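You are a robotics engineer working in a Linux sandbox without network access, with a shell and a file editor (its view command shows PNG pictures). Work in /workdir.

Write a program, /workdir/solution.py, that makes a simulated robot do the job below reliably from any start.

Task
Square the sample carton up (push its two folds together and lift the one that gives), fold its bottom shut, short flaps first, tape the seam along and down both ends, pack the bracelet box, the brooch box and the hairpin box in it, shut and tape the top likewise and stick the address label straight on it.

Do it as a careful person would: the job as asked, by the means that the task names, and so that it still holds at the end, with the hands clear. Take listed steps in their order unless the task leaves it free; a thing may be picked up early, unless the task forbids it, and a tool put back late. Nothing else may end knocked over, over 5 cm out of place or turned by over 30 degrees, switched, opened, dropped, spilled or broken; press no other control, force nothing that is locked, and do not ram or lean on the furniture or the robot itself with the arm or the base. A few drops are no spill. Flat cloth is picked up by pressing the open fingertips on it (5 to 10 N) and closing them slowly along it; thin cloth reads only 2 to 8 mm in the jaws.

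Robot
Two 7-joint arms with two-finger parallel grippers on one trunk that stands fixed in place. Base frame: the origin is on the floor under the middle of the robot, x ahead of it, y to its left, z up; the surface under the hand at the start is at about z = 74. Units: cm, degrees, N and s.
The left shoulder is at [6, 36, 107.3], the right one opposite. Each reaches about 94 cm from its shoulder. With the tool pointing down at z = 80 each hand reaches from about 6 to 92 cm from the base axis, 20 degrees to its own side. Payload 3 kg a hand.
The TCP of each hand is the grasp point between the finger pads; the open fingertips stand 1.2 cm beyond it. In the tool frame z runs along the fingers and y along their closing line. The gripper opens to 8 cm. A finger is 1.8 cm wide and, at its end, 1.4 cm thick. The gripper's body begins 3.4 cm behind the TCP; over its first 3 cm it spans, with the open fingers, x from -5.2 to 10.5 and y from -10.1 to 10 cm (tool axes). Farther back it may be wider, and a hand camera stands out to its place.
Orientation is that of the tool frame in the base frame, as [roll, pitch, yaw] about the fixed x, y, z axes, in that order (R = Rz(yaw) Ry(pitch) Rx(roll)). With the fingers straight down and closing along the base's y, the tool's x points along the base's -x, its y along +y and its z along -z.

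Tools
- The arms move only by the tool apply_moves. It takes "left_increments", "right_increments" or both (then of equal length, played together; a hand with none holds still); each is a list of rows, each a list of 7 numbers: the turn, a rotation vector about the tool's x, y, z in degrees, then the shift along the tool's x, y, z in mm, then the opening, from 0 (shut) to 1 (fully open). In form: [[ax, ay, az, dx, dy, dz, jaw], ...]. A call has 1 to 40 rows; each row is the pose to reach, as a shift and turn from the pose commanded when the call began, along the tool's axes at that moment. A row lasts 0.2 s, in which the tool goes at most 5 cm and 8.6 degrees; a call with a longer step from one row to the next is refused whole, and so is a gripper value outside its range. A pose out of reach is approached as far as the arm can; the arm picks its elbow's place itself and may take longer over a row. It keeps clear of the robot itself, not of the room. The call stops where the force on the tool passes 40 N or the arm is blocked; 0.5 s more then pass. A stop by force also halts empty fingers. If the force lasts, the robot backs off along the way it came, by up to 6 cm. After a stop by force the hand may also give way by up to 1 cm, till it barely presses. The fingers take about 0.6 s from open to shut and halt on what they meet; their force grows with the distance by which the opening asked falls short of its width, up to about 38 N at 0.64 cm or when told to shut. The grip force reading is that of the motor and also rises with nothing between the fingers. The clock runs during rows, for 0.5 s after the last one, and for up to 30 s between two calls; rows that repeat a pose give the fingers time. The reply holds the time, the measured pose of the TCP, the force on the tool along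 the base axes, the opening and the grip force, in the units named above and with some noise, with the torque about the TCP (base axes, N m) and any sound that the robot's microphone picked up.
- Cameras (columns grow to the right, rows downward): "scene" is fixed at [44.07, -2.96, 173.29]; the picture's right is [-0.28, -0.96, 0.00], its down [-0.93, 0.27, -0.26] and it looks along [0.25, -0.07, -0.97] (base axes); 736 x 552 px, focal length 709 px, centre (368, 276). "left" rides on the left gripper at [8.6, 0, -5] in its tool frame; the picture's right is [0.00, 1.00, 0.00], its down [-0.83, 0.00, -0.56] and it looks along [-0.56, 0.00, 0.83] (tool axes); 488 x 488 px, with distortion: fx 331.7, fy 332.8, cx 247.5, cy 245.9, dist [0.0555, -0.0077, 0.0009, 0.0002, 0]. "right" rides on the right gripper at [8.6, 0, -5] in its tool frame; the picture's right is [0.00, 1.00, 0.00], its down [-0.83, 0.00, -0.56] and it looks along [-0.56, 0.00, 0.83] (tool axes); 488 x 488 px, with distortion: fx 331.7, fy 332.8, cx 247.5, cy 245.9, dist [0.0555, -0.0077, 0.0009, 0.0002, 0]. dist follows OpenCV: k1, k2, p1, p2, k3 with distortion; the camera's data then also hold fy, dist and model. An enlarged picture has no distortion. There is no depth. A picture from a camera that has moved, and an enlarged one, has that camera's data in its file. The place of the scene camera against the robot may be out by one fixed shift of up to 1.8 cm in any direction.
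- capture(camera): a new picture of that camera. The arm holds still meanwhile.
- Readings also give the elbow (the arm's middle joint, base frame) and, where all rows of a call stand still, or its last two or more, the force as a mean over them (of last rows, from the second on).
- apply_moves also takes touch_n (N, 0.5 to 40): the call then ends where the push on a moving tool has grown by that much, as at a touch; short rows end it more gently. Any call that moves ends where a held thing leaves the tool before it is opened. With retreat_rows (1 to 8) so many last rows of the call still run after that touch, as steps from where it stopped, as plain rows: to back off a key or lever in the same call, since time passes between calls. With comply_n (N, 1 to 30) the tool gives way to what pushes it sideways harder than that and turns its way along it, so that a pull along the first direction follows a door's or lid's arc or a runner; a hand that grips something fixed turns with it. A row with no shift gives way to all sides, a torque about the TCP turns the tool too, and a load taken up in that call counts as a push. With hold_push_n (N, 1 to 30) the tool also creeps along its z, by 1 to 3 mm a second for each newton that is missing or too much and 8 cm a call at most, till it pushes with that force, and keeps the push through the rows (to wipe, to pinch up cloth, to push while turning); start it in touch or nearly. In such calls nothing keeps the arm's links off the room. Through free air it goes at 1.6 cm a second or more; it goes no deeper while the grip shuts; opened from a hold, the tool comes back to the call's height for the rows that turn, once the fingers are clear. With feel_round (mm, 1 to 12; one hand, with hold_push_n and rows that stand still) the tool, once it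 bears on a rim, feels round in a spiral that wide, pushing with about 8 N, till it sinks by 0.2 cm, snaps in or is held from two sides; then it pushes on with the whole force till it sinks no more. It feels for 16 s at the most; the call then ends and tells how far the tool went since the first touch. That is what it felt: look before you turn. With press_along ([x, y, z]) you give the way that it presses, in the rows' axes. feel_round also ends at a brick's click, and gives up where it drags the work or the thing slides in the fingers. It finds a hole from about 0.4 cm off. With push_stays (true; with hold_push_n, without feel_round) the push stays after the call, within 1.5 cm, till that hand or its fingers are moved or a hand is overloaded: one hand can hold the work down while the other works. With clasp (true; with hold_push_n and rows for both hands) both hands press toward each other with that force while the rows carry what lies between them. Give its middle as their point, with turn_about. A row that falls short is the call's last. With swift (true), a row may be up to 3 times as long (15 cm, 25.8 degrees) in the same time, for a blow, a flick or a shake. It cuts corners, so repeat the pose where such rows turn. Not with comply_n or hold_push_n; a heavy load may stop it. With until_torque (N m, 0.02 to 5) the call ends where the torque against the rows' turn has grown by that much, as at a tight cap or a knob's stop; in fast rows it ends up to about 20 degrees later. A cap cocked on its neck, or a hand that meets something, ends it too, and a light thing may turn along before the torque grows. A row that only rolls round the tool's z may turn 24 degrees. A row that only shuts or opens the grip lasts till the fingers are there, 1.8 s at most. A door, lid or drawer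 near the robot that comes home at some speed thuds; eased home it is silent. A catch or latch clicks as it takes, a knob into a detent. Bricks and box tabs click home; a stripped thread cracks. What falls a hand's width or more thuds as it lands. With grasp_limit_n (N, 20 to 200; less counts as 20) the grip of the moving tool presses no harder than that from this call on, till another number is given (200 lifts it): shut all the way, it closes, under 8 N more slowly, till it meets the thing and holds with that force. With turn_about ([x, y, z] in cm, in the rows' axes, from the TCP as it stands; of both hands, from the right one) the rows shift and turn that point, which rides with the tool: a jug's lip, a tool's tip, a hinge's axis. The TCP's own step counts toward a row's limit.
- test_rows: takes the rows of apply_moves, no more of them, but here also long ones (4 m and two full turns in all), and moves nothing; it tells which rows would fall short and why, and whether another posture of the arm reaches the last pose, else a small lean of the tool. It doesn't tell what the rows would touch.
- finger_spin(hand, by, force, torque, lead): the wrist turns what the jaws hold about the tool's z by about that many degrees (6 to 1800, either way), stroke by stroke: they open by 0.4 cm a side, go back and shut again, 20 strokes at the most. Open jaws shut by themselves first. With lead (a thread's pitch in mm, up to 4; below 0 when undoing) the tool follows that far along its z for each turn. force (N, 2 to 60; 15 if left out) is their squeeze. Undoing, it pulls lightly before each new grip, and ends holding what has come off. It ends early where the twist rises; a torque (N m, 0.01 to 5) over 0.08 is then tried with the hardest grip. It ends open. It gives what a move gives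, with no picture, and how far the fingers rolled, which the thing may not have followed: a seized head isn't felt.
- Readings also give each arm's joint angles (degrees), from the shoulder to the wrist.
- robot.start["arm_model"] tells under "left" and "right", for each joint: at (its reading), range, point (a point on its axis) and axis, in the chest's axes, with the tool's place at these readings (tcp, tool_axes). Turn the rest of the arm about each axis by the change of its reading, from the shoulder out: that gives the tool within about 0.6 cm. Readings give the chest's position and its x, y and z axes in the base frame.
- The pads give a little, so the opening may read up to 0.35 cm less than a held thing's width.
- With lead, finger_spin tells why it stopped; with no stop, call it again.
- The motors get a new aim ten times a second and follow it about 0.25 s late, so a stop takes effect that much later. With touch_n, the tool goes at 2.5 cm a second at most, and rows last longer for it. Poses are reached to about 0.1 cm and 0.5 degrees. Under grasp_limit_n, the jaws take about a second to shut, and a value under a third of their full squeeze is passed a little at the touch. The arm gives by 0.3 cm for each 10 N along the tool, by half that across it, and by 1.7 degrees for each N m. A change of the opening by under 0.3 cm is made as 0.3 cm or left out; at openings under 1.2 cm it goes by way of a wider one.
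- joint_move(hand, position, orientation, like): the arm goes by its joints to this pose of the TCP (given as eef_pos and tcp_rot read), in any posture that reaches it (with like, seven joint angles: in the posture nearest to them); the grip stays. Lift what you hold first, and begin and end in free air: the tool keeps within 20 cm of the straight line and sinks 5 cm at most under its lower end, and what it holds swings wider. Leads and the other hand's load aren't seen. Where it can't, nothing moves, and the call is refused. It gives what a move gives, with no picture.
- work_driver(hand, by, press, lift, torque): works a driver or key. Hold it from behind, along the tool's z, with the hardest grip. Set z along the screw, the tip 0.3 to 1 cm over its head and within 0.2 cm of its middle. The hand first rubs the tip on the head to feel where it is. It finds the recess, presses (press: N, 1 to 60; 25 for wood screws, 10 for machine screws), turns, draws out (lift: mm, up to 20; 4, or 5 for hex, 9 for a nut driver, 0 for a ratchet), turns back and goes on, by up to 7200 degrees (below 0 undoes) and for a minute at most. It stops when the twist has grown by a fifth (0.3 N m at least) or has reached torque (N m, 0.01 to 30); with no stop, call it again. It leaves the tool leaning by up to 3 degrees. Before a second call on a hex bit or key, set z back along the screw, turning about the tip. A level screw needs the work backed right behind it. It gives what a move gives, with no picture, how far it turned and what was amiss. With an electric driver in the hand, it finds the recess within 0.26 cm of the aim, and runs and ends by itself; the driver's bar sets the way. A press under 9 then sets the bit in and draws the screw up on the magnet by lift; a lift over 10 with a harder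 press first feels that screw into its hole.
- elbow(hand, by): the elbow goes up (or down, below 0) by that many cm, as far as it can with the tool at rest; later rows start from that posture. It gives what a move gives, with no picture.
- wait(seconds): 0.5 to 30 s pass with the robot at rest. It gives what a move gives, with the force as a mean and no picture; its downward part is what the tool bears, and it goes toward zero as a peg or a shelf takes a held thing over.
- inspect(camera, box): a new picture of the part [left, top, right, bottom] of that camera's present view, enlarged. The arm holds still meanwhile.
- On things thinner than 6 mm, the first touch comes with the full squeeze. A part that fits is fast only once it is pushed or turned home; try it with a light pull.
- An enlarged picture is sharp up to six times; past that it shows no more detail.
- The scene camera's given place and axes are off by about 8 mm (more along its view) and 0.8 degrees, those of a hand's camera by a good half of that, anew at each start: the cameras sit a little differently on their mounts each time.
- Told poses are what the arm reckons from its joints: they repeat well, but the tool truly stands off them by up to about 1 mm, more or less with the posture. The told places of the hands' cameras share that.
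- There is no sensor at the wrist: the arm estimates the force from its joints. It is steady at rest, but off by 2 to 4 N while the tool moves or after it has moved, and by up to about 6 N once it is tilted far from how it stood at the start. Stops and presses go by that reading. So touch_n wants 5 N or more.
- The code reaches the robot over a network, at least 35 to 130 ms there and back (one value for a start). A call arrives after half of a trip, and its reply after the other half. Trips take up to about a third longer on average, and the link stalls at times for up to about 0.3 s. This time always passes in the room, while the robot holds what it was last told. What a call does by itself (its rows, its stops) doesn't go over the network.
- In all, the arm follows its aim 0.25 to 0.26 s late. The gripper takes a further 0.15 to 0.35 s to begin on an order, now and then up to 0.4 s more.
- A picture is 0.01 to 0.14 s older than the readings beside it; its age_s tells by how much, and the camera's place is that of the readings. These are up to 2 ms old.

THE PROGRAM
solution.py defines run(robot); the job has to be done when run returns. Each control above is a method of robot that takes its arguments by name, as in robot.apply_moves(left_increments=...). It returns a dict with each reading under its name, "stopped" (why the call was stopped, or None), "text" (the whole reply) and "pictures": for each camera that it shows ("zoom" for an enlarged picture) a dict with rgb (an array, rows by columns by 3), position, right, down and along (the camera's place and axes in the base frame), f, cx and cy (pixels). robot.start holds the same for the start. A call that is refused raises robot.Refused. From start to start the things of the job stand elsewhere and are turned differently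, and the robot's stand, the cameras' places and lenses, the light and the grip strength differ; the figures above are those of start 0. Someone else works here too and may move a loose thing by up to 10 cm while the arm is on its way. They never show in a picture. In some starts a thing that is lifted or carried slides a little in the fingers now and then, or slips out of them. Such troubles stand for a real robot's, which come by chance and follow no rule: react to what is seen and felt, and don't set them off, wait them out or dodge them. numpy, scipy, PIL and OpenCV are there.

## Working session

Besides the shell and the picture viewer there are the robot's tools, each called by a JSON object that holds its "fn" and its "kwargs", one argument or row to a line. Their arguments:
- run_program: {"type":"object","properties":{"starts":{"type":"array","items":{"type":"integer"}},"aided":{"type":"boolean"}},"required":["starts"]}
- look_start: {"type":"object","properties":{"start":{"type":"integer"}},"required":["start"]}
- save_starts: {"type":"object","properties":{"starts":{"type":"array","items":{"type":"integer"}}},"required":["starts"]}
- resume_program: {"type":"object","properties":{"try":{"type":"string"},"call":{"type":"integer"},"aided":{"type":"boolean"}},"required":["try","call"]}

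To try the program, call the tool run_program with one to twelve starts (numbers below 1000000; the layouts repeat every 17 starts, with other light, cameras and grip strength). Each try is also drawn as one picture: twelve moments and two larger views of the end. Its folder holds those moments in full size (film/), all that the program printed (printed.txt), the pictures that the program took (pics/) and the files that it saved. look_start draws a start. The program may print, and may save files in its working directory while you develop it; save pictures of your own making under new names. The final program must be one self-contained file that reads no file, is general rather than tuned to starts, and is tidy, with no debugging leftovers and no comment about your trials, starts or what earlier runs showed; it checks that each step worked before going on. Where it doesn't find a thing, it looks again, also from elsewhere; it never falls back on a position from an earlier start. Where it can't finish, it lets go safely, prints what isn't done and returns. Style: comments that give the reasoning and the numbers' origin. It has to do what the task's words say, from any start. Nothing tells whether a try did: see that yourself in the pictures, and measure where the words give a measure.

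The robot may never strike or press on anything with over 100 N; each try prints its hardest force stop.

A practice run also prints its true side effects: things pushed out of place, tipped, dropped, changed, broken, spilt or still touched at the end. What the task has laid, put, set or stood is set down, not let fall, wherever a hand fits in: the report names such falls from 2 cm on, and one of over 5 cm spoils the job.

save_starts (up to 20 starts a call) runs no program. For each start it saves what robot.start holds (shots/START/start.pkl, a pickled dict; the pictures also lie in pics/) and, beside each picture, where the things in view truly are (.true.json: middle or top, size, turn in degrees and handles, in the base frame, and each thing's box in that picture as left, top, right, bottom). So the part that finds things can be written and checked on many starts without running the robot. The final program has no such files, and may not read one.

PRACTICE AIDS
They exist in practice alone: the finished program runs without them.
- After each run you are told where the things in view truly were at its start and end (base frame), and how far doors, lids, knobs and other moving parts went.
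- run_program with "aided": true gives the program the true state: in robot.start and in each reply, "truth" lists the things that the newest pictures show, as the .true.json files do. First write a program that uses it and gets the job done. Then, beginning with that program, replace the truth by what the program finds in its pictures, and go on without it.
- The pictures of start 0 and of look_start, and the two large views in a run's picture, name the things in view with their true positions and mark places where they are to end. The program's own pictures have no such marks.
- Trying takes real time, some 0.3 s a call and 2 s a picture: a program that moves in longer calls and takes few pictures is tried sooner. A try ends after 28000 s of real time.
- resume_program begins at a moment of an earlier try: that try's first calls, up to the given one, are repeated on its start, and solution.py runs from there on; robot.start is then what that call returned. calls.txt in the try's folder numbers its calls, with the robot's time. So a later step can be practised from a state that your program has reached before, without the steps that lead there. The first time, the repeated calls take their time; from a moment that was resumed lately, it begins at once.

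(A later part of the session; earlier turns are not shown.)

```bash
cd /workdir && cat src/d_job.py | sed -n 1,520p
```

```text
# ---------------------------------------------------------------- the job

class Job:
    """The steps. Each looks before it touches and checks what it has done."""

    # With the seam at this heading the right hand can draw the gun along it while the left holds the flaps.
    SEAM = -60
    # With its elbow turned in, the left arm's wrist stays clear of its limits while it pushes on the left end wall.
    ELBOW_IN = [80, 17, -70, 110, 53, 94, -129]

    def __init__(self, robot):
        self.arms = Arms(robot)
        self.eyes = Eyes(self.arms)
        self.troubles = Snag, robot.Refused
        self.carton = self.gun = self.gun_home = self.label = self.leaflet = None
        self.next_carton = None     # what the step in hand is about to make of the carton
        self.boxes = {}             # those on the table
        self.packed = []
        self.creased, self.taped = set(), set()     # the carton's stages in which that has been done
        self.tape_gaps = {}         # for each of them, once it has been checked
        self.labelled = False
        self.put_down = None        # how to be rid of what a hand holds
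        self.flat_place = self.work_place = None
        self.tries = collections.Counter()
        self.random = np.random.default_rng(0)

    def pick(self, options, merit):
        """One of the options with the most merit. Chance decides among near equals, so that a second try differs."""
        return max(options, key=lambda option: merit(option) + 0.2 * self.random.random())

    # ------------------------------------------------------------ looking round

    def look_round(self, setbacks):
        """Three views from each hand.

        After a setback they come from other places, and three more cover the carton's top and the table's ends.
        """
        arms, views = self.arms, []
        shift, turn = ((0, 0), (4, 25), (-4, -20))[setbacks % 3]
        stations = [(50, 36, 114, 0, 16), (60, 46, 110, 90, 0), (66, 30, 108, 155, 0)]
        if setbacks:
            stations = [(55, 22, 122, 90, 0), (50, 42, 114, -100 - turn, 0), (68, 38, 112, -45 - turn, 10)] + stations
        arms.rise(110, *HANDS)
        for x, y, z, yaw, lean in stations:
            # Mirrored about y = -19, the middle of the things' usual spread.
            arms.hop({hand: Pose(vec(x + shift, -19 + side * y, z), tool(X, lean, -direction(-side * (yaw + turn))),
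                                 OPEN) for hand, side in (('right', -1), ('left', 1))}, 108)
            views += self.eyes.look(*HANDS)
        return views

    def take_stock(self, setbacks):
        """Find all the things afresh."""
        eyes, views = self.eyes, self.look_round(setbacks)
        if not eyes.table:
            eyes.calibrate(views)
        eyes.find_table(views)
        self.gun = (eyes.fallen_gun if setbacks else eyes.gun)(views)
        try:
            self.label, self.leaflet = eyes.label(views), eyes.leaflet(views)
        except Snag:
            # Later on the carton may hide them. The label is looked at again before it is taken.
            if not self.label:
                raise
        self.find_carton(views)
        if self.boxes and self.carton.stage == 'upright':
            self.note_packed(self.boxes, self.view_carton())
        find_box = eyes.fallen_box if setbacks else eyes.box
        self.boxes = {name: find_box(name, views) for name in BOXES if name not in self.packed}
        if self.carton.stage == 'lying':
            # The flat carton and the right hand beside it need 25.5 cm from the gun; farther right than
            # y = -26 the left hand would not reach. The standing carton keeps 8 cm to the left of that.
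            y = max(self.gun.place(GUN.strokes()[0])[:, 1].max() + 25.5, -26)
            self.flat_place, self.work_place = vec(57, y, 0), vec(55, np.clip(y + 8, -15, -10), 0)

    def find_carton(self, views):
        """Of the states that the carton may be in, take the one that fits best."""
        eyes = self.eyes
        searches = [functools.partial(search, views, k, () if k.stage in self.taped else k.loose, 120)
                    for k in (self.carton, self.next_carton) if k for search in (eyes.carton, eyes.stray_carton)]
        if not self.taped:
            searches += [functools.partial(eyes.lying_carton, views, skew) for skew in (2, 20)[:1 + len(searches)]]
        k = self.carton = eyes.likeliest('the carton', views, Carton.shape, searches)
        self.next_carton = None
        if all(side in k.loose and k.flaps[side] > 91 for side in SHORT_FLAPS):
            self.creased.add(k.stage)

    def view_carton(self, *loose, hands=HANDS, apart=13):
        """Look at the carton from beyond its ends and measure its place and the angles named as loose."""
        k = self.carton
        z = max(104, k.height + 16)
        goals = {'right': Pose(k.c + apart * k.a + z * Z, upright(k.a), OPEN),
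                 'left': Pose(k.c - apart * k.a + z * Z, upright(-k.a), OPEN)}
        self.arms.hop({hand: goal for hand, goal in goals.items() if hand in hands}, z)
        views = self.eyes.look(*hands)
        self.carton, self.next_carton = self.eyes.carton(views, k, loose), None
        return views

    # ------------------------------------------------------------ gift boxes

    def fixtures(self):
        """The feeder with the label's overhang, and the leaflet's front."""
        return [(self.label @ lying_at((1.3, 0, -FEEDER[2] / 2), 0), FEEDER + 2.6 * X),
                (self.leaflet @ PANEL @ lying_at(-5 * Z, 0), (28.2, 42, 10))]

    def open_carton_block(self, c, heading):
        """The upright carton with its long flaps spread."""
        return (lying_at(c + (TABLE + 8.7) * Z, heading), vec(LONG + 1, WIDE + 2 * FLAP + 1, 17.4))

    def work_blocks(self):
        """The room near the table that the carton, the hands and the gun will sweep."""
        blocks = [patch(self.work_place, self.SEAM, 24, 32), patch(self.work_place, self.SEAM, 50, 8)]
        if self.carton.stage == 'lying':
            blocks += [patch(pose.p, pose.heading, 37, 24.6) for pose in self.drag_way()]
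            blocks += [patch(self.flat_place, -90, 48, 24.6), patch(self.flat_place, -90, 61, 4)]    # hands, camera
        return blocks

    @staticmethod
    def box_outline(name, box):
        return box.place(spots(0 * X, *BOXES[name][:2], 5))

    def obstacles(self, name):
        """What stands in the way of a hand that takes this box."""
        blocks = self.fixtures() + [(box, BOXES[other]) for other, box in self.boxes.items() if other != name]
        if self.carton.stage == 'upright':
            blocks.append(self.open_carton_block(self.carton.c, self.carton.heading))
        return blocks

    def solids(self, but=None):
        """Everything on the table, as blocks."""
        gun = [(self.gun @ pose, size) for pose, size in (HANDLE, GUN_BODY) if but != 'gun']
        boxes = [(box, BOXES[name]) for name, box in self.boxes.items() if name != but]
        return self.fixtures() + gun + boxes + (self.carton.solids() if but != 'carton' else [])

    @staticmethod
    def box_grip(name, end, inset, lean, depth):
        """A hand's pose in the box's axes: `inset` from one end, leaning to the other, tips `depth` below the lid."""
        length, width, height = BOXES[name]
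        return Pose(vec(end * (inset - length / 2), 0, height / 2 + TIP - depth), tool(end * X, lean, end * X),
                    min(OPEN, width + 2.4))

    def room_for(self, hand, pose, blocks):
        arms = self.arms
        return min(clearance(arms.outline(hand, pose), blocks), arms.spare_reach(hand, pose),
                   1 + arms.spare_roll(hand, pose) / 15)

    def packing_grips(self, name):
        """The hand's body is wider than the carton, so the TCP stays 6 cm over its floor.

        The two boxes that go on the floor are held by one end and hang aslant, so that their other end
        reaches down to it. The bracelet box goes on top of them and is held level.
        """
        inset, lean, depth = (4.0, 0, 1.9) if name == 'bracelet' else (1.3, 20, 1.2)
        return [self.box_grip(name, end, inset, lean, depth) for end in (1, -1)]

    def parking_grips(self, name):
        return [self.box_grip(name, end, BOXES[name][0] / 2 + off, lean, 1.9)
                for lean, off in ((0, 0), (15, 0), (0, -2), (0, 2), (25, 0)) for end in (1, -1)]

    def spot_quality(self, name, box, work):
        """Room left, in cm, for a box that waits here until it is packed."""
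        outline = self.box_outline(name, box)
        others = self.obstacles(name)
        room = min(clearance(outline, work), self.eyes.margin(outline).min() - 1, clearance(outline, others) - 2)
        if room > -3:
            others.append(self.open_carton_block(self.work_place, self.SEAM))
            room = min(room, max(self.room_for('left', box @ grip, others) for grip in self.packing_grips(name)))
        return room

    def boxes_in_the_way(self):
        work = self.work_blocks()
        return [name for name, box in self.boxes.items() if self.spot_quality(name, box, work) < 0.5]

    def clear_workplace(self):
        """Move a gift box out of the room that the work on the carton needs."""
        name = max(self.boxes_in_the_way(), key=lambda name: self.boxes[name].p[1])
        work, blocks = self.work_blocks(), self.obstacles(name)

        def choose(box):
            # The left hand does it if it can; the right one only gets a box part of the way.
            return max(((min(self.room_for(hand, box @ grip, blocks), enough), hand, grip)
                        for hand, enough in (('left', 1.5), ('right', 0.5))
                        for grip in self.parking_grips(name)), key=first)

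        def merit(spot):
            # Up to 2 cm of room count; beyond that, spots far out on the left leave most for the next box.
            return (min(self.spot_quality(name, spot, work), 2)
                    + 3 * min(self.room_for(hand, spot @ grip, blocks) - 1, 0)
                    + 0.02 * spot.p[1] - 1e-4 * angle_between(spot.R, self.boxes[name].R))
        hand, grip = self.take_box(name, choose)
        spot = max((lying_at((x, y, self.boxes[name].p[2]), heading) for x in range(40, 82, 2)
                    for y in range(0, 44 if hand == 'left' else 22, 2) for heading in range(0, 360, 45)), key=merit)
        self.set_box(hand, name, grip, spot)
        self.boxes[name] = self.eyes.box(name, self.eyes.look(hand), spot)

    def slide(self, hand, way, z):
        """Press the fingertips on something whose top is at about height z and draw it along the table."""
        arms = self.arms
        arms.go(hand, way[0] + 4 * Z)
        if arms.go(hand, way[0] + 0.8 * Z, step=0.5, touch_n=12):
            raise Snag(f'something is in the way of the {hand} hand')
        if not arms.go(hand, way[0].at_height(z + TIP - 0.8), step=0.12, touch_n=6):
            raise Snag('there is nothing under the fingertips')
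        arms.shift(hand, -0.25 * Z)      # 8 N, at the arm's 0.3 cm per 10 N
        sunk = (arms.aim[hand].p[2] - way[0].p[2]) * Z
        arms.go(hand, [pose + sunk for pose in way[1:]], step=1, turn=2)
        arms.shift(hand, 5 * Z)

    def nudge(self, point, shift, blocks, gap=0.6):
        """Slide a thing by this point of its top, with the hand and in the way that has most room."""
        options = [(hand, Pose(point + TIP * Z, tool(direction(yaw), lean, direction(yaw)), gap))
                   for lean in (0, 15, -15, -25, 30, 45) for hand in HANDS for yaw in range(0, 360, 20)]

        def merit(option):
            hand, pose = option
            return min(3, *(self.room_for(hand, pose + d, blocks) for d in (0, shift))) + pose.R[2, 2] * -2
        hand, pose = self.pick(options, merit)
        self.arms.give_way(OTHER[hand], point)
        self.arms.hop({hand: pose + 8 * Z}, max(102, self.carton.height + 14))
        self.slide(hand, [pose, pose + shift], point[2])

    def free_box(self, name, choose):
        """Slide a box by its lid away from what leaves the hand no room to grasp it."""
        box, blocks = self.boxes[name], self.obstacles(name)
        near = blocks + [(pose + 1 * Z, size) for pose, size in self.carton.shape().blocks]

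        def merit(shift):
            outlines = np.vstack([self.box_outline(name, box + t * shift) for t in (0.5, 1)])
            return min(choose(box + shift)[0], 1.5, 2 + 3 * clearance(outlines, near), self.eyes.margin(outlines).min())
        shift = max((d * direction(heading) for d in (4, 7, 10) for heading in range(0, 360, 30)), key=merit)
        self.nudge(box.p + BOXES[name][2] / 2 * Z, shift, blocks)
        self.boxes[name] = box + shift

    def boxes_on_edge(self):
        return [name for name, box in self.boxes.items() if box.R[2, 2] < 0.5]

    def tip_box(self):
        """Draw a box that stands on a long side over by its upper edge, as one tips a book."""
        name = self.boxes_on_edge()[0]
        box, blocks, (_, width, height) = self.boxes[name], self.solids(but=name), BOXES[name]
        out = self.pick([box.R[:, 2], -box.R[:, 2]], lambda out: min(
            1, clearance((box + width * out).place(spots(0 * X, BOXES[name][0], 0)), blocks) / 3,
            self.eyes.margin(box.p + width * out) / 5))
        # The fingertips follow its arc to 50 degrees; it falls over by itself past 35.
        self.nudge(box.p + width / 2 * Z + (height / 2 + 0.2) * out, width * sind(50) * out - 0.8 * Z, blocks)
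        self.take_stock(1)

    def close_in(self, hand, name, grip):
        """Come down over a box, looking at it on the way. False if it turns out to lie elsewhere."""
        def still_there(height):
            was = self.boxes[name]
            self.arms.go(hand, was @ grip + height * Z, settle=2)
            box = self.boxes[name] = self.eyes.box(name, self.eyes.look(hand), was)
            return np.linalg.norm(box.p - was.p) < 1 and angle_between(box.R, was.R) < 10
        if still_there(11):
            with contextlib.suppress(Snag):     # from so near, a box that has been moved may be out of view
                return still_there(3.5)
        return False

    def take_box(self, name, choose):
        """Look at a box from above and grasp it as `choose` says (room to spare, hand, grip)."""
        arms = self.arms
        for attempt in range(5):
            if choose(self.boxes[name])[0] < 0.4 and attempt < 2:
                self.free_box(name, choose)
            _, hand, grip = choose(self.boxes[name])
            pose = self.boxes[name] @ grip
            high = max(102, self.carton.height + 14)
            if np.linalg.norm(level(arms.aim[hand].p - pose.p)) > 12 or angle_between(arms.aim[hand].R, pose.R) > 30:
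                if self.carton.stage != 'upright' or np.linalg.norm(level(arms.aim[OTHER[hand]].p - pose.p)) < 30:
                    arms.park(OTHER[hand])
                arms.hop({hand: pose.at_height(high)}, high)
            if self.close_in(hand, name, grip) and not arms.go(hand, self.boxes[name] @ grip, step=0.2, touch_n=8):
                # Told to shut, the jaws would strike the card; an opening 0.7 cm under its width squeezes with 17 N.
                width = BOXES[name][1]
                arms.grip(hand, width - 0.7, grasp_limit_n=20)
                if abs(arms.width(hand) - width) < 0.45:
                    self.put_down = functools.partial(self.set_box, hand, name, grip, self.boxes[name])
                    return hand, grip
                arms.grip(hand, grip.gap)
            arms.go(hand, arms.aim[hand].at_height(pose.p[2] + 11))
        raise Snag(f'could not grasp the {name} box')

    def carry_box(self, hand, name, grip, goal):
        self.arms.carry(hand, goal + 3 * Z, grip.inverse().place(box_shape(name).strokes()[0]), self.solids(but=name))

    def set_box(self, hand, name, grip, spot):
        arms, pose = self.arms, spot @ grip
        self.carry_box(hand, name, grip, pose)
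        arms.go(hand, pose.opened(None) + 2 * Z)
        arms.go(hand, pose.opened(None) + (-0.3 * Z), step=0.25, touch_n=6)
        self.put_down = None
        arms.grip(hand, pose.gap)
        arms.go(hand, pose + 11 * Z, settle=2)

    def pack(self):
        """Brooch and hairpin box go side by side on the floor, the bracelet box across them.

        So all stay about 1 cm clear of the short flaps, which swing down past level when they are creased.
        """
        arms = self.arms
        # The TCP's place along a and n, its height, and the camera's heading from a.
        places = {'brooch': (1.9, -2.0, 80.8, 194), 'hairpin': (-2.9, 2.4, 80.8, 10), 'bracelet': (0, 1.25, 81.0, -90)}
        name = next(name for name in places if name not in self.packed)
        along, across, z, turn = places[name]

        def choose(box):
            return max(((self.room_for('left', box @ grip, self.obstacles(name)), 'left', grip)
                        for grip in self.packing_grips(name)), key=first)

        def goal():
            k = self.carton
            return Pose(k.c + along * k.a + across * k.n + z * Z, upright(direction(k.heading + turn)))
        self.view_carton(hands=['right'], apart=24)
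        _, grip = self.take_box(name, choose)
        self.carry_box('left', name, grip, goal())
        self.carton = self.eyes.carton(self.eyes.look(*HANDS), self.carton)
        arms.go('left', [goal().at_height(arms.aim['left'].p[2]), goal() + 4 * Z], step=2)
        if arms.go('left', goal(), step=0.4, touch_n=8) and arms.pose('left').p[2] > z + 1.5:
            raise Snag(f'the {name} box does not go into the carton')
        self.put_down = None
        arms.grip('left', BOXES[name][1] + 0.5)
        arms.go('left', goal().at_height(100), settle=2)
        self.note_packed([name], self.eyes.look('left'))
        if name not in self.packed:
            raise Snag(f'the {name} box is not in the carton')

    def note_packed(self, names, views):
        self.packed += [name for name in names if self.eyes.shows_inside(name, views, self.carton)]
        self.boxes = {name: box for name, box in self.boxes.items() if name not in self.packed}

    # ------------------------------------------------------------ setting the carton up

    def drag_way(self):
        """Poses of the flat carton on a way to its place that passes gun, feeder and leaflet."""
        k = self.carton
        start, change = vec(*k.c[:2], k.heading), vec(*(self.flat_place - k.c)[:2], wrap(-90 - k.heading))
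        things = np.vstack([self.gun.place(GUN.strokes()[0]), self.label.place(FED_LABEL.strokes()[0]),
                            self.leaflet.place(np.linspace(-21 * Y, 21 * Y, 22))])

        def way(via):
            shares = np.vstack([np.linspace((0, 0, 0), via, 5), np.linspace(via, (1, 1, 1), 5)[1:]])
            return [lying_at((x, y, 0), heading) for x, y, heading in start + shares * change]

        def merit(via):
            room = min(clearance(things, [patch(pose.p, pose.heading, 37, 24.6) for pose in way(via)]), 1.5)
            return room - 0.1 * np.linalg.norm(np.subtract(via, 0.5))
        return way(max(itertools.product((0, 0.5, 1, 1.2), (0, 0.5, 1), (0, 0.5, 1)), key=merit))

    def drag_flat(self):
        """Slide the flat carton, under two fingertips, to where both hands reach its folds."""
        arms = self.arms
        arms.park('left')
        for attempt in range(7):
            k = self.carton
            arms.hop({'right': Pose(k.c - 6 * X + 104 * Z, upright(-X), OPEN)}, 104)
            k = self.carton = self.eyes.carton(self.eyes.look('right'), k)
            if self.lies_in_place(1.5, 4) or self.boxes_in_the_way():
                return
            # The wrist takes 70 degrees in one go, half of them to either side.
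            way = [pose for pose in self.drag_way() if abs(wrap(pose.heading - k.heading)) < 71]
            turn = wrap(way[-1].heading - k.heading)
            touch = Pose(3 * X + (k.height + TIP) * Z, upright(-direction(-turn / 2 - k.heading)))
            self.slide('right', [pose @ touch for pose in way], TABLE + 1.2)
            self.carton = replace(k, c=way[-1].p, heading=way[-1].heading)
        raise Snag('the flat carton does not follow the fingers')

    def lies_in_place(self, distance, angle):
        k = self.carton
        return np.linalg.norm(k.c - self.flat_place) < distance and abs(wrap(k.heading + 90)) < angle

    def open_tube(self):
        """Push the two folds together and lift the right one, which gives, until the creases have taken a set."""
        arms = self.arms
        self.view_carton()
        if not self.lies_in_place(2.5, 7):
            return
        k = self.carton
        h, R = k.a, upright(-k.a)
        # The left fingertips reach down to the table; the right ones meet only the upper layer's edge.
        def beside(distance, up=0):
            return {'right': Pose(k.c + distance * h + (76 + up) * Z, R, 4.8),
                    'left': Pose(k.c - distance * h + (75.25 + up) * Z, R, 4.8)}
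        arms.hop(beside(21.3, 4), 100)
        arms.move(beside(21.3, 0.8), step=1)
        arms.move(beside(21.3), step=0.15)
        if not arms.move(beside(18), step=0.3, touch_n=8):
            raise Snag('the folds are not between the hands')
        fold = level(arms.pose('left').p + arms.pose('right').p) / 2 - 18.5 * h + TABLE * Z

        # A TCP is 0.8 cm from the fold that it touches; 0.8 cm further in, the hands push with 20 N.
        def right(angle, squeeze, up):
            corner = fold + 22 * h + CARD * Z + 15 * (cosd(angle) * h + sind(angle) * Z)
            return Pose(corner + (0.8 - squeeze + CARD * sind(angle)) * h + up * Z, R)

        def left(angle, squeeze, lean):
            back = CARD * sind(angle) + 0.8 * cosd(lean) + 0.9 * sind(lean) - squeeze
            return Pose(fold - back * h + (0.05 + TIP * cosd(lean) + 0.6 * sind(lean)) * Z, tool(h, lean, -h))
        # The wall's angle, the squeeze, the left hand's lean away from the rising wall, the right TCP over its fold.
        arc = ((2, .8, 0, 1.12), (6, .8, 0, 1.12), (14, .8, 0, 1.1), (22, .4, 0, 1.0), (35, .25, 5, .7),
               (45, .25, 12, .5), (55, .25, 20, .3), (68, .25, 21, .3))
        for part, step in ((arc[:1], 0.3), (arc[1:], 0.6)):
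            arms.move({'right': [right(angle, squeeze, up) for angle, squeeze, _, up in part],
                       'left': [left(angle, squeeze, lean) for angle, squeeze, lean, _ in part]},
                      step=step, turn=2, settle=2)
        arms.go('right', [right(angle, -0.3, 1) for angle in (55, 45, 35, 25)] + [right(20, -2, 1)], step=0.7)
        arms.move({'left': arms.aim['left'] + (10 * Z - 2 * h), 'right': arms.aim['right'] + 10 * Z})
        self.carton = replace(k, c=level(fold) + 18 * h, skew=20)
        self.view_carton('skew')
        if self.carton.skew < 10:
            raise Snag('the carton has not opened')

    def stand_tube(self):
        """Take the upper bottom flap by its edge; the tube then hangs bottom up and is stood on its top flaps."""
        arms, k = self.arms, self.carton
        e = k.n
        # 1 cm right of the tube's middle, so that it hangs level.
        edge = k.c + 1 * k.a - (WALL / 2 + FLAP) * e + (k.height + 0.8) * Z

        def at(inward, z, lean, gap):
            return Pose(level(edge) + inward * e + z * Z, tool(e, lean, -k.a), gap)
        arms.park('right', high=104)
        arms.hop({'left': at(-2, edge[2], 45, OPEN)}, 100)
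        arms.go('left', at(3.3, edge[2], 45, OPEN), step=1)
        arms.go('left', [at(3.3, 84, 55, 4), at(3.0, 87, 60, 1.6)], step=1, turn=3)
        arms.grip('left', 0)
        if not 0.05 < arms.width('left') < 0.8:
            raise Snag('the flap is not between the fingers')
        a, n, skew = direction(self.SEAM), direction(self.SEAM + 90), 28
        goal = Pose(self.work_place + WIDE / 2 * n - 6 * a, upright(-a))
        standing = Carton(self.work_place + WIDE / 2 * (n - direction(self.SEAM + skew)), self.SEAM, 'bottom up', skew)
        self.next_carton, self.put_down = standing, functools.partial(self.lower, 'left')
        arms.go('left', [at(8, 97, 30, None), goal.at_height(101)], step=2, turn=4)
        self.lower('left')
        arms.grip('left', 2)
        arms.shift('left', 7 * Z)
        self.carton = standing
        self.view_carton('skew')

    def lower(self, *hands):
        """Bring the held carton straight down until it stands."""
        arms, self.put_down = self.arms, None
        drop = min(arms.aim[hand].p[2] for hand in hands) - TABLE - 4
        arms.move({hand: arms.aim[hand] + (-drop * Z) for hand in hands}, step=0.3, touch_n=6)

    def push_short_flap(self, hand, k, aside):
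        """Fold a bottom short flap in with open jaws, then stay behind its wall as a fence."""
        m = k.inward(hand)
        hinge = k.c - 11 * m + k.rim * Z

        def at(inward, up, lean):
            return Pose(hinge + aside * k.n + inward * m + up * Z, tool(m, lean, -Z), OPEN)
        self.arms.go(hand, [at(-1.8, -0.5, 48), at(-1.8, 4, 52), at(0.8, 3.6, 62), at(2, 2, 63), at(2, 0.6, 55),
                            at(2, 0.2, 52), at(1.8, -0.3, 48)], step=0.7, turn=3)
        self.arms.wait(4)
        self.arms.go(hand, [at(1.5, 3.5, 50), at(-3, 3, 50), at(-3, -2, 50), at(-1.8, -2, 50)], step=1.5)

    def square_up(self):
        """The right hand holds the far wall by its flap, the left swings the end wall square and a little past.

        The tube would spring back; the first short flap, once it is in, keeps it square.
        """
        arms, was = self.arms, self.carton
        a, n = was.a, was.n
        k = replace(was, c=was.c + WIDE / 2 * (direction(was.heading + was.skew) - n), skew=90)
        pinch = Pose(k.c + WIDE / 2 * n + 2 * a + (k.height - 1.7) * Z, tool(-a, 25, Z), 2.4)

        def wall(angle, off=0):
            along, normal = -direction(k.heading + angle), direction(k.heading + angle - 90)
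            corner = k.c + 7.5 * n - 11 * a
            return Pose(corner + 7.2 * along - (1.8 + off) * normal + (k.rim - 2.2) * Z, tool(normal, 45, -Z), OPEN)
        arms.hop({'left': wall(was.skew, 3.5).at_height(108), 'right': pinch + (5 * Z + 2 * a)}, 110,
                 {'left': self.ELBOW_IN})
        arms.go('right', pinch, step=1)
        arms.grip('right', 0)
        if not 0.05 < arms.width('right') < 0.8:
            raise Snag('the far flap is not between the fingers')
        arms.go('left', wall(was.skew, 3.5))
        arms.go('left', [wall(angle) for angle in np.linspace(was.skew, 108, 9)], step=1, turn=3)
        arms.wait(6)
        arms.go('left', [wall(100), wall(90)], step=1, turn=3)
        self.push_short_flap('left', k, 0.4)
        arms.grip('right', 2.4)
        arms.hop({'right': Pose(k.c + 14.5 * a + k.rim * Z, tool(-a, 48, -Z), OPEN)}, 110)
        self.push_short_flap('right', k, 0)
        arms.move({hand: arms.aim[hand] + (-3 * k.inward(hand)) for hand in HANDS})
        self.carton = replace(k, skew=87.4).folded(left=65, right=65)
        self.view_carton(*SHORT_FLAPS)

    def stands_in_place(self):
        return np.linalg.norm(self.carton.c - self.work_place) < 3.5 and abs(wrap(self.carton.heading - self.SEAM)) < 6

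    @staticmethod
    def clamp(k, z, roll=0, pitch=14, off=0):
        """Both hands' open fingertips on the end walls. Only the pads grip, and past 14 degrees they lose touch."""
        poses, axis = {}, direction(k.heading + k.skew - 90)
        pitch *= cosd(roll)     # so the wrists are raised, whichever way up the hands are
        for hand, m in (('right', -axis), ('left', axis)):
            # 0.5 cm inside the wall's face gives a clamping force of about 12 N.
            R = tool(m, 90 - pitch, Z)
            p = (0.5 - 11.36 - off - 0.9 * sind(abs(pitch))) * m - TIP * R[:, 2]
            poses[hand] = Pose(k.c + z * Z, turned(axis, roll)) @ Pose(p, R, OPEN)
        return poses

    def take_carton(self, z, roll=0):
        """From these postures the last joints have room for the half turn between camera up and camera down."""
        arms, k = self.arms, self.carton
        arms.hop(self.clamp(k, z + 5, roll, 26, 5), 106,
                 {'right': [9, 46, -8, 94, 56, 88, 32 - roll], 'left': [16, 24, 16, 136, 144, 41, 8 - roll]})
        arms.move(self.clamp(k, z, roll, off=2), step=1.5)
        arms.move(self.clamp(k, z, roll), step=0.5, settle=2)

    def release_carton(self, k, z):
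        self.put_down, self.carton = None, k
        self.arms.together([self.clamp(k, z, off=2.5), self.clamp(k, z + 4, 0, 26, 4)], step=1)
        self.view_carton()

    def slide_carton(self):
        """Take the standing carton between the hands and slide it back to the workplace."""
```

```bash
cd /workdir && cat src/d_job.py | sed -n 520,1042p
```

```text
        """Take the standing carton between the hands and slide it back to the workplace."""
        self.view_carton()
        k = self.carton
        z = k.rim - 2
        way = [replace(k, c=k.c + t * (self.work_place - k.c), heading=k.heading + t * wrap(self.SEAM - k.heading))
               for t in np.linspace(0, 1, 9)]
        self.take_carton(z)
        self.next_carton = way[-1]
        self.arms.together([self.clamp(on_the_way, z) for on_the_way in way], step=1, turn=3, settle=2)
        self.release_carton(way[-1], z)

    # ------------------------------------------------------------ flaps

    def crease_short_flaps(self):
        """Fold both short flaps so far past level that they rest there.

        A crease keeps about two thirds of the angle that it is held at for some seconds. Each hand
        straddles an end wall and closes its inner finger on it, with the flap in between. The top flaps
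        come from farther back and lack the walls' friction, so they are pressed closer.
        """
        arms, k = self.arms, self.carton
        closest = 1.3 if k.stage == 'bottom up' else 1.0

        def both(inner, up, gap=OPEN):
            poses = {}
            for hand in ('right', 'left'):
                m = k.inward(hand)
                # The cameras are on the near side, turned outward a little to clear each other.
                camera = -k.n * cosd(12) - m * sind(12)
                poses[hand] = Pose(k.c + (inner - gap / 2 - 11) * m + (k.rim + up) * Z, tool(m, 8, camera), gap)
            return poses

        def follow(*points, **options):
            arms.together([both(*point) for point in points], **options)
        if min(k.flaps[side] for side in SHORT_FLAPS) < 40:
            arms.hop(both(-2.8, 4.2), k.rim + 20)
            follow((-0.5, 4.0), (1.4, 3.4), (2.4, 2.0), step=0.8)
        else:
            arms.hop(both(2.4, 6), k.rim + 20)
        follow((2.4, -2.2), step=0.8, settle=2)
        pinch = closest, -2.2, 2 * closest + 0.6
        with contextlib.suppress(Slip):     # the robot takes a flap that slides along a finger for a thing lost
            follow((1.3, -2.2, 3.2), pinch, step=0.8, settle=3)
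        follow(pinch, step=0.8, settle=3)
        arms.wait(8)
        follow((2.3, -2.2), step=1, settle=5)
        follow((2.3, 6), step=1, settle=3)
        self.carton = k.folded(left=100, right=100)
        self.view_carton(*SHORT_FLAPS)
        if min(self.carton.flaps[side] for side in SHORT_FLAPS) < 86:
            raise Snag('a short flap has sprung back')
        self.creased.add(k.stage)

    def spread_long_flaps(self):
        """Bend the long flaps outward, far past where they should rest, to make room for a hand."""
        arms = self.arms
        k = self.carton

        def both(angle, lean, inward=0, up=0):
            poses = {}
            # Leaning keeps the arms apart. The right one leans less: its wrist would come into line with the forearm.
            for hand, side, share in (('right', 'near', 0.6), ('left', 'far', 1)):
                m = k.inward(side)
                point = k.on_flap(side, angle, 5.5, 1) + (inward + 0.18) * m + up * Z
                poses[hand] = tip_at(point, tool(m, share * lean, -m), 0.9, OPEN)
            return poses
        arms.hop(both(0, 25, 2, 4), 107)
        arms.together([both(0, 25, 2)] + [both(*step) for step in (
            (0, 25), (-20, 25), (-40, 25), (-60, 15), (-80, 8), (-100, 0), (-115, 0), (-130, 0))], step=0.8, settle=2)
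        arms.move(both(-60, 0, 0, 4))
        self.carton = k.folded(near=-75, far=-75)
        self.view_carton(*LONG_FLAPS)

    @staticmethod
    def behind_flap(k, side, angle, along, out=4.8):
        """Open jaws on the outside of a long flap. They may grip too well to slide, so they follow its arc.

        While the flaps point outward the fingers stand nearly upright: leaning, they would wedge the carton up.
        """
        m = k.inward(side)
        lean = float(np.interp(angle, (-10, 10, 90), (4, 25, 38)))
        R = tool(m, lean, -Z)
        if angle < -lean:       # the flap's edge lies on the fingers' sides
            point = k.on_flap(side, angle, FLAP, -1) + (FLAP - out) * R[:, 2]
        else:
            point = k.on_flap(side, angle, out, -1)
        return tip_at(point + along * k.a, R, float(np.interp(angle + lean, (70, 110), (-0.9, 0.9))), OPEN)

    def shut_long_flaps(self):
        """Shut both long flaps, one under each hand, then hold both down with the left hand alone."""
        arms, k = self.arms, self.carton
        sides = {'right': 'near', 'left': 'far'}

        def at(hand, angle):
            return self.behind_flap(k, sides[hand], angle, 5.5 if hand == 'right' else 0)
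        # Both hands meet their flaps at once and end at once, so that their pushes on the carton cancel.
        ways = {hand: [at(hand, angle) for angle in np.linspace(k.flaps[side] - 5, 90, 13)]
                for hand, side in sides.items()}
        arms.hop({hand: way[0] + (-2.5 * k.inward(sides[hand])) for hand, way in ways.items()}, k.rim + 18)
        # A short flap that stands too high would jam them, and would then have to be creased again.
        self.creased.discard(k.stage)
        arms.move(ways, step=0.6, settle=2)
        self.creased.add(k.stage)
        self.carton = k.folded(near=40, far=40)
        arms.move({hand: way[-1] + (-0.45 * Z) for hand, way in ways.items()}, step=0.3)
        arms.wait(8)

        # The left hand lets its flap rise and comes back from the left end, a finger on either side of the seam.
        def straddle(angle):
            return tip_at(k.on_flap('far', angle, 6, -1) - 8 * k.a - 1.7 * k.n, tool(k.a, 20, -k.a), 0.9, 3.4)
        back = [at('left', angle) for angle in (75, 60, 45, 30, 15)]
        arms.go('left', back + [back[-1] + (6 * Z + k.n)], step=1.5)
        arms.hop({'left': straddle(10).at_height(k.rim + 18)}, k.rim + 18)
        seen = self.eyes.carton(self.eyes.look('left'), k.folded(near=90, far=40))
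        if np.linalg.norm(seen.c - k.c) > 1.5 or abs(seen.heading - k.heading) > 5:
            raise Snag('the carton has slid away under the hands')
        arms.go('left', straddle(10) + 3 * Z, step=4.5)
        arms.go('left', [straddle(angle) for angle in (10, 25, 40, 55, 70, 80, 90)], step=0.8)
        arms.shift('left', -0.6 * Z, step=0.3, settle=2)
        arms.go('right', [arms.aim['right'] + 1.5 * Z, arms.aim['right'] + (8 * Z - 5 * k.n)])
        self.carton, self.next_carton = k.folded(near=90, far=90), self.carton
        self.view_carton(hands=['right'], apart=18)

    # ------------------------------------------------------------ the tape gun

    def gun_ready(self):
        """Whether the gun lies so that the right hand can take it for taping."""
        gun = self.gun
        return (on_its_plate(gun) and abs(gun.heading) < 40 and gun.p[0] > 40 and gun.p[1] < -44
                and self.arms.spare_reach('right', gun @ gun_grip()) > 0)

    def gun_in_place(self):
        return np.linalg.norm(self.gun.p - self.gun_home.p) < 2.5 and angle_between(self.gun.R, self.gun_home.R) < 10

    def grasp_handle(self, grip):
        """Look at the gun from above, again if it has moved, and shut the jaws on its handle."""
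        arms = self.arms
        for attempt in range(4):
            arms.go('right', arms.within_reach('right', self.gun @ grip + 11 * Z), settle=2)
            was, self.gun = self.gun, self.eyes.gun(self.eyes.look('right'), self.gun)
            pose = self.gun @ grip
            if np.linalg.norm(self.gun.p - was.p) < 1.5:
                arms.go('right', pose + 4.5 * Z)
                if not arms.go('right', pose + 1.1 * Z, step=0.5, touch_n=8):
                    break
        else:
            raise Snag("the fingers do not get down beside the gun's handle")
        arms.go('right', pose, step=0.3)
        arms.grip('right', 0, grasp_limit_n=200)
        if not 1.7 < arms.width('right') < 3.6:       # it measures 2.2 by 3.1
            raise Snag("the gun's handle is not between the fingers")

    def take_gun(self):
        # Leaning 2 degrees more and 0.2 cm deeper than it will hold it, the hand presses on the handle's tail.
        grip = Pose(vec(5.3, 0, -0.15), tool(X, 29, X), 4.8)
        pose = self.gun @ grip
        # Elbow out and wrist turned over: from the usual posture the last joint would not go far enough.
        bearing = heading_of(pose.p - SHOULDER['right'])
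        posture = [bearing - 50, 45, 38, 120, -90, 10, bearing - 120 - self.gun.heading]
        self.arms.hop({'right': pose + 18 * Z}, 104, {'right': posture})
        self.grasp_handle(grip)
        self.gun_home = self.gun_home or self.gun

    def gun_way(self, gun, grip):
        """The hand's way, in three legs, from just over a lying gun to upright beyond the carton's right end.

        The gun is heavy and might slip, so it stays 4.5 cm over the table, just enough to pass a gift box.
        It is drawn back from the leaflet before it swings round.
        """
        k, start = self.carton, (gun @ grip).p
        stations = [(*start[:2], gun.heading, 0), (min(start[0], 57), max(start[1], -68), gun.heading, 27),
                    (58, -52, k.heading - 45, 35), (*(k.c + 25 * k.a)[:2], k.heading - 90, 90)]

        def pose(x, y, heading, pitch):
            R = turned(Z, heading) @ turned(Y, pitch)
            return Pose(vec(x, y, TABLE + 4.5 + (R @ (grip.p - NOSE_TIP))[2]), R @ grip.R)
        return [[pose(*values) for values in np.linspace(a, b, 6)] for a, b in itertools.pairwise(stations)]

    def carry_gun(self, legs):
        for leg in legs:
            self.arms.lower_elbow('right', 112)
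            self.arms.go('right', leg)

    def lay_gun(self, grip, legs):
        """Take the held gun along a way and lay it down where it was first taken from."""
        arms, pose = self.arms, self.gun_home @ grip
        self.put_down = None
        self.carry_gun(legs)
        arms.go('right', pose + 1.5 * Z)
        arms.go('right', pose + (-1 * Z), step=0.3, touch_n=5)
        arms.grip('right', 4.8)
        arms.go('right', pose.opened(4.8) + 18 * Z, settle=2)
        self.gun = self.eyes.gun(self.eyes.look('right'), self.gun_home)

    def put_gun_back(self):
        self.arms.park('left')
        self.take_gun()
        self.arms.shift('right', 4.5 * Z, step=1.5)
        self.lay_gun(gun_grip(), [[self.gun_home @ gun_grip() + 4.5 * Z]])

    def tail_grips(self, gun):
        """The ways to take a gun by the tail of its handle, each after the room that it leaves."""
        u, tail = unit(level(gun.R[:, 0])), gun.place(TAIL)
        tail[2] = max(tail[2], TABLE + TIP + 0.5)
        others, own = self.solids(but='gun'), [(gun @ pose, size) for pose, size in (HANDLE, GUN_BODY)]
        for lean, side in itertools.product((10, 0, 20, -10, 30, -25, 40), (-1, 1)):
            pose = Pose(tail, tool(u, lean, side * u), 4.8)
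            hand = self.arms.outline('right', pose)
            over_table = hand[:, 2].min() - TABLE
            room = min(self.room_for('right', pose, others), 2 * clearance(hand, own), 6 * over_table, 2.5)
            yield room - abs(lean - 10) / 100, pose

    def gun_room(self, gun):
        return max(map(first, self.tail_grips(gun)))

    def free_gun(self):
        """Slide a fallen gun by its roll toward the open part of the table.

        On edge it would only rock, so it is first tipped onto a side, onto the plate if there is room.
        """
        gun, blocks = self.gun, self.solids(but='gun')
        roll, w = gun.place(ROLL), gun.R[:, 2]
        top = roll + min(2.4 / max(abs(w[2]), 0.01), 5.35 / max(np.linalg.norm(level(w)), 0.01)) * Z

        def tipping(shift):
            landing = ring(level(roll + shift) + GUN_LEVEL * Z, 5.35)
            return min(clearance(landing, blocks), self.eyes.margin(landing).min() - 3, 1) - 0.1 * shift @ w

        def sliding(shift):
            passing = min(clearance((gun + t * shift).place(GUN_OUTLINE), blocks) for t in (0.3, 0.6, 1))
            return (self.gun_room(gun + shift) + 2 * min(passing, 0.5) + min(self.eyes.margin(roll + shift) - 12, 0)
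                    - 0.1 * np.linalg.norm(level(gun.p + shift) - (58, -55, 0)))
        if abs(w[2]) < 0.5:
            # The fingertips rise a little with the roll's rim as it tips.
            shift = self.pick([8 * side * unit(level(w)) + 0.6 * Z for side in (1, -1)], tipping)
        else:
            shift = self.pick([d * direction(heading) for d in (7, 14) for heading in range(0, 360, 20)], sliding)
        self.nudge(top, shift, blocks + [(gun @ HANDLE[0], HANDLE[1])])
        self.take_stock(1)

    def right_gun(self):
        """Hang a fallen gun from the tail of its handle and lay it down again, plate down, where it can be taken."""
        arms, gun, blocks = self.arms, self.gun, self.solids(but='gun')
        _, pose = self.pick(self.tail_grips(gun), first)
        arms.give_way('left', pose.p)
        arms.hop({'right': pose + 14 * Z}, max(104, self.carton.height + 14))
        self.grasp_handle(gun.inverse() @ pose)
        length = NOSE_TIP[0] - TAIL[0] + 0.7      # it creeps a little in the jaws
        # It can only swing about the jaws' closing line. That settles on which side the camera must end.
        on_edge, closing = arms.width('right') > 2.65, gun.R.T @ pose.R[:, 1]
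        facing = np.sign(closing[2] if on_edge else -closing[1])
        ahead = direction(0 if facing < 0 else -20)       # so the last joint has room
        camera = facing * ahead

        def rising(nose, angle, lean):
            """The hand holds the tail of a gun that stands on its nose, at this angle from the vertical."""
            back, up = length * sind(angle), length * cosd(angle) - NOSE_TIP[2] * sind(angle)
            return Pose(level(nose) - back * ahead + (TABLE + up) * Z, tool(ahead, lean, camera))
        # The jaws' friction lifts the nose when it is still 20 to 40 degrees short of hanging straight.
        # The hand leans by the first figure, so that the gun hangs nearly straight once the hand is upright.
        held, u = arms.aim['right'], unit(level(gun.R[:, 0]))
        leaning = Pose(held.p + 8 * Z, tool(u, 20, level(held.R[:, 0])))
        arms.go('right', arms.column('right', held, leaning.p[2])
                + arms.column('right', leaning, max(gun.place(ROLLER)[2], TABLE + 3) + length), step=1)
        nose = max((vec(76, y, 0) for y in (-58, -66, -50, -74)),
                   key=lambda nose: min(3, clearance(nose + TABLE * Z + spots(-14 * X, 34, 20), blocks)))
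        hanging = spots(0 * X, 16, 16, 4) + length * Z
        arms.carry('right', rising(nose - 8 * ahead, 0, 0) + 3 * Z, hanging, blocks)
        # Leaning the hand brings the nose ahead on whichever side it hung. On the arc that follows, the
        # nose comes down at the same spot whatever its angle.
        arms.go('right', [rising(nose, 0, 40) + 2 * Z] + [
            rising(nose, angle, np.interp(angle, (25, 55), (40, 12))) for angle in range(0, 91, 10)], step=1.5)
        laid = arms.aim['right']
        if on_edge:
            # Taken across the plate, it now stands on its roller. Past 20 degrees it tips onto the plate.
            arms.go('right', Pose(laid.p + 1.5 * Z + 3 * np.cross(Z, ahead), turned(ahead, -35) @ laid.R), turn=3)
        arms.grip('right', OPEN)
        arms.go('right', [arms.aim['right'] + (-5 * arms.aim['right'].R[:, 2]),
                          laid.opened(OPEN) + (16 * Z + 8 * ahead)], settle=2)
        self.gun = self.eyes.gun(self.eyes.look('right'), lying_at(
            nose - (length + TAIL[0]) * ahead + GUN_LEVEL * Z, heading_of(ahead)))

    # ------------------------------------------------------------ taping

    def check_tape(self):
        """Where the tape has not taken, the seam is taped again, twice at the most."""
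        stage = self.carton.stage
        gaps = self.tape_gaps[stage] = self.eyes.tape_gaps(self.view_carton(), self.carton)
        self.tries[stage] += 1
        if gaps and self.tries[stage] < 3:
            self.taped.remove(stage)
            del self.tape_gaps[stage]
            self.next_carton = self.carton.folded(near=40, far=40)
            raise Snag('there is no tape ' + ' or '.join(gaps))

    def tape_seam(self):
        """Roll the tape up the right end wall, along the seam and down the left end wall, and cut it there."""
        self.shut_long_flaps()
        arms, eyes, k = self.arms, self.eyes, self.carton
        top, grip = k.rim + 0.2, gun_grip()
        self.next_carton = k.folded(near=40, far=40)

        def roller(s, up, lean=0):
            """The roller's axle s along the way from the middle and `up` over the top; the gun leans forward."""
            R = turned(-k.n, lean) @ np.column_stack([-Z, k.a, -k.n])
            return Pose(k.c - s * k.a + (top + up) * Z - R @ ROLLER, R) @ grip

        def way_back():
            """Clear of the carton, over its top if need be, and home by the legs that the gun has come."""
            held = arms.aim['right'] @ grip.inverse()
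            legs = [leg[::-1] for leg in self.gun_way(self.gun_home, grip)[::-1]]
            s = (k.c - held.place(ROLLER)) @ k.a
            if held.p[1] < -44:
                return legs[2 if held.heading > -45 else 1:]
            if s < -11:
                return [[roller(-19, -3)]] + legs
            return [[roller(s + 3, 3.5, 30), roller(0, 3.5), roller(-19, 3.5)]] + legs
        self.take_gun()
        self.put_down = lambda: self.lay_gun(grip, way_back())
        arms.shift('right', 4.5 * Z, step=1.5)
        self.carry_gun(self.gun_way(self.gun, grip))
        arms.go('right', roller(-16, 0.8), settle=3)
        facing, own = eyes.look(*HANDS)
        turn = eyes.gun_turn(facing, own.tool)
        grip = gun_grip(eyes.gun_slide(own, turn), turn)
        # The tape reaches 4.3 cm down each end wall; the two strips would meet at 5.
        arms.go('right', roller(-15, -4.3, -10))
        # The axle is 12.55 from the middle when the roller touches an end wall; the rest is pressure. Sideways
        # the gun yields in the jaws at about 5 N, so the way leads ever deeper to keep that force up.
        arms.go('right', [roller(-13.2, -4.3, -10), roller(-11.1, -4.3, -10)], step=0.4, settle=2)
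        arms.go('right', roller(-10.4, -0.7, -10), step=0.4, settle=1)
        # The roller would catch on the flaps' edge: it passes 0.5 cm over it and then comes down.
        arms.go('right', [roller(-12.2, -0.3, -5), roller(-12.2, 0.8), roller(-11.6, 1.8), roller(-10.6, 1.8)],
                step=0.4)
        arms.go('right', roller(-10.6, 1.0), step=0.3, settle=2)
        arms.go('right', roller(-2, 1.0), step=0.7)

        # The tape now holds the flaps. The left hand clears the way and steadies the carton from the far side.
        hold = Pose(k.c - 2 * k.a + 6.3 * k.n + (top + 1.5) * Z, tool(-k.n, 35, -Z), 4.8)
        arms.go('left', [arms.aim['left'] + 6 * Z,
                         replace(arms.aim['left'], p=k.c - 16 * k.a + 14 * k.n + (top + 12) * Z)])
        arms.swing('left', hold + (6 * Z + 3 * k.n), [-20, 60, 50, 80, 20, 90, -110])
        arms.go('left', hold + 1 * Z)
        arms.go('left', hold + (-1 * Z), step=0.4, settle=2)
        grip = gun_grip(eyes.gun_slide(*eyes.look('right'), turn), turn)
        # The blade trails the roller: the gun leans forward to keep it off the wall, and back again to cut.
        # Leaning, it yields in the jaws: the roller must go well past the edge, and runs 1.3 cm lower on the wall.
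        arms.go('right', [roller(3, 1, 20), roller(9, 1, 50)], step=1, turn=3)
        arms.go('right', [roller(11.5, 1, 55), roller(13.4, 0.8, 62), roller(13.2, -0.6, 66), roller(11.6, -0.8, 66),
                          roller(11.2, -2, 66), roller(11, -3, 66)], step=0.4, turn=2, settle=2)
        arms.go('right', [roller(11.4, -3, 54), roller(11.5, -3, 46), roller(11.9, -3, 30)], step=0.5, turn=2, settle=2)
        self.taped.add(k.stage)
        self.next_carton = None
        arms.go('right', roller(15, -3, 30), step=0.5)
        arms.shift('left', 8 * Z + 3 * k.n)
        self.lay_gun(grip, way_back())

    def turn_over(self):
        """Clamp the end walls between the open hands and roll the carton over about its seam."""
        arms, k = self.arms, self.carton
        held = 84.8         # the cameras, which hang below the hands at first, just clear the table
        stood = TABLE + k.rim + CARD - held
        turned_over = Carton(self.work_place, self.SEAM, 'upright', 180 - k.skew)
        self.take_carton(held, 180)
        self.next_carton, self.put_down = turned_over, functools.partial(self.lower, *HANDS)
        # Its open flaps swing 13.4 cm from the line between the hands. With that line turned by 10 degrees,
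        # the left wrist stays clear of its limit.
        aloft = replace(turned_over, heading=self.SEAM - 10)
        arms.together([self.clamp(k, held + 4, 180), *(self.clamp(aloft, 91, roll) for roll in range(180, -1, -30)),
                       self.clamp(turned_over, stood + 1.5)], step=2, turn=6)
        arms.move(self.clamp(turned_over, stood - 0.4), step=0.15, touch_n=6)
        self.release_carton(turned_over, arms.aim['right'].p[2] - 0.3)

    # ------------------------------------------------------------ label

    def label_grip(self):
        # Any flatter than 50 degrees from the vertical, the hand's body would meet the table.
        R = tool(X, 50, Y)
        return self.label @ Pose(vec(1.6 - LABEL[0] / 2, 0, 0.3) - TIP * R[:, 2], R, 3.6)

    def room_at_label(self, shift=0 * X):
        """What the shut carton, so shifted, leaves of the room that the hand needs before the label."""
        k, pose = self.carton, self.label_grip()
        hand = np.vstack([self.arms.outline('left', pose + back * self.label.R[:, 0]) for back in (0, -3, -6)])
        return clearance(hand, [(lying_at(k.c + shift + (TABLE + 5) * Z, k.heading), vec(LONG, WIDE, WALL) + CARD)])

    def make_room_at_label(self):
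        """Slide the shut carton aside by as little as will do."""
        self.view_carton()
        k, others = self.carton, self.solids(but='carton')

        def merit(shift):
            outline = lying_at(k.c + shift + TABLE * Z, k.heading).place(spots(0 * X, LONG, WIDE))
            return min(self.room_at_label(shift), self.eyes.margin(outline).min() + 2, clearance(outline, others), 3)
        shift = max((d * direction(heading) for d in range(3, 22, 2) for heading in range(-180, -44, 15)), key=merit)
        self.nudge(k.c + (k.rim + CARD / 2) * Z, shift, others, OPEN)
        self.carton = replace(k, c=k.c + shift)
        self.view_carton()

    def stick_label(self):
        """Peel the label off by its overhang and lay it, far end first, along the top's far flap."""
        arms = self.arms
        arms.park('right')
        pose, u = self.label_grip(), self.label.R[:, 0]
        # With the elbow out, the wrist can hold the hand this flat.
        posture = [-heading_of(pose.p - SHOULDER['left']) - 40, 58, 48, 95, -125, 35, 12]
        arms.hop({'left': pose + (9 * Z - 6 * u)}, 102, {'left': posture})
        for attempt in range(3):
            was, self.label = self.label, self.eyes.label(self.eyes.look('left'), self.label)
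            pose, u = self.label_grip(), self.label.R[:, 0]
            if self.room_at_label() < 0.5:
                return
            if np.linalg.norm(self.label.p - was.p) < 1.5:
                break
            arms.go('left', pose + (9 * Z - 6 * u), settle=2)
        arms.go('left', pose + (1 * Z - 4 * u))
        arms.go('left', pose, step=1)
        arms.grip('left', 0)
        arms.go('left', [pose.opened(0) + rise for rise in (2 * Z, 5 * Z + u, 9 * Z + 2 * u, 15 * Z + 2 * u)], step=1)
        self.view_carton(hands=['right'], apart=22)
        k = self.carton
        middle = k.c + WIDE / 4 * k.n + (k.rim + CARD / 2) * Z

        def lay(along, up, gap=0):
            return Pose(middle + along * k.a + up * Z, tool(k.a, 50, k.n), gap)

        def dab(along, up, lean):
            return tip_at(middle + along * k.a + up * Z, tool(-k.a, lean, k.a), 0.9 * (lean > 0), 3.2)
        # Its free end hangs 7.2 cm ahead of the TCP and 8.6 cm below it.
        arms.go('left', lay(-1.7, 13))
        arms.go('left', [lay(-1.7, 8.8), lay(-2, 8.2), lay(-3.2, 6), lay(-4.4, 4), lay(-5, 2.6)], step=0.7)
        # The glue holds the lower finger too: the right hand pins the label while the left one pulls away.
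        arms.go('right', [dab(8, 8, 20), dab(4, 1, 20)])
        arms.go('right', dab(4, -0.4, 20), step=0.4, settle=2)
        arms.grip('left', 1)
        arms.go('left', [lay(-6.5, 2.8, 1), lay(-8.5, 3.5, 1), lay(-12, 8, 1), lay(-14, 14, 1)], step=0.5)
        arms.park('left')
        for along in (4.6, 2.3, 0, -2.3, -4.6):
            arms.go('right', [arms.aim['right'] + 2 * Z, dab(along, 1.5, 0)])
            arms.go('right', dab(along, -0.3, 0), step=0.5, settle=3)
        self.eyes.stuck_label(self.view_carton(), lying_at(middle, k.heading))
        self.labelled = True

    # ------------------------------------------------------------ all of it

    def next_step(self):
        """What the state of the things calls for."""
        k = self.carton
        astray = self.gun_home and not self.gun_in_place()
        if astray and not self.gun_ready():
            return self.right_gun if self.gun_room(self.gun) > 1 else self.free_gun
        if self.boxes_on_edge():
            return self.tip_box
        if k.stage in self.taped and k.stage not in self.tape_gaps:
            return self.check_tape
        # Turned more than 50 degrees from the arm's bearing, the gun cannot be taken in the posture for taping.
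        if astray and ('upright' in self.taped or self.gun.heading - heading_of(self.gun.p - SHOULDER['right']) > 50):
            return self.put_gun_back
        if k.stage != 'upright' and self.boxes_in_the_way():
            return self.clear_workplace
        if k.stage == 'lying':
            if not self.lies_in_place(2.5, 7):
                return self.drag_flat
            return self.open_tube if k.skew < 10 else self.stand_tube
        if self.labelled:
            return None
        if 'upright' in self.taped:
            return self.stick_label if self.room_at_label() > 0.5 else self.make_room_at_label
        if k.skew < 80:
            return self.square_up
        if not self.stands_in_place() and self.tries[self.slide_carton] < 5:
            return self.slide_carton
        if k.stage in self.taped:
            return self.turn_over
        if k.stage == 'upright' and self.boxes:
            return self.spread_long_flaps if max(k.flaps[side] for side in LONG_FLAPS) > -50 else self.pack
        return self.tape_seam if k.stage in self.creased else self.crease_short_flaps

    def let_go(self, trouble):
        """Set down what is still held, open the jaws, and draw the hands back and up."""
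        arms = self.arms
        put_down, self.put_down = self.put_down, None
        if put_down and not isinstance(trouble, Slip):
            with contextlib.suppress(*self.troubles):
                put_down()
        for hand in HANDS:
            with contextlib.suppress(*self.troubles):
                arms.grip(hand, min(OPEN, arms.width(hand) + 2), grasp_limit_n=200)
                if arms.aim[hand].p[2] < 104:
                    arms.shift(hand, -4 * arms.aim[hand].R[:, 2], step=1)
                    arms.rise(110, hand)
            if arms.aim[hand].p[2] < 104:
                with contextlib.suppress(*self.troubles):
                    arms.unwind(hand, 110)

    def left_undone(self):
        parts = {'shutting and taping the bottom': self.tape_gaps.get('bottom up') == [],
                 **{f'packing the {name} box': name in self.packed for name in BOXES},
                 'shutting and taping the top': self.tape_gaps.get('upright') == [],
                 'sticking the label on': self.labelled}
        return [part for part, done in parts.items() if not done]

    def work(self):
        """Work through the steps; after a setback let go, look round and go on from what is seen."""
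        for setbacks in range(16):
            try:
                self.take_stock(setbacks)
                while (step := self.next_step()) and self.tries[step] < 10:
                    self.tries[step] += 1
                    step()
                return
            except self.troubles as trouble:
                print('Setback:', trouble)
                self.let_go(trouble)


def run(robot):
    job = Job(robot)
    job.work()
    with contextlib.suppress(*job.troubles):
        job.arms.park(*HANDS)
    undone = job.left_undone()
    print('Not done: ' + ', '.join(undone) + '.' if undone else 'The carton is packed, taped and labelled.')
```

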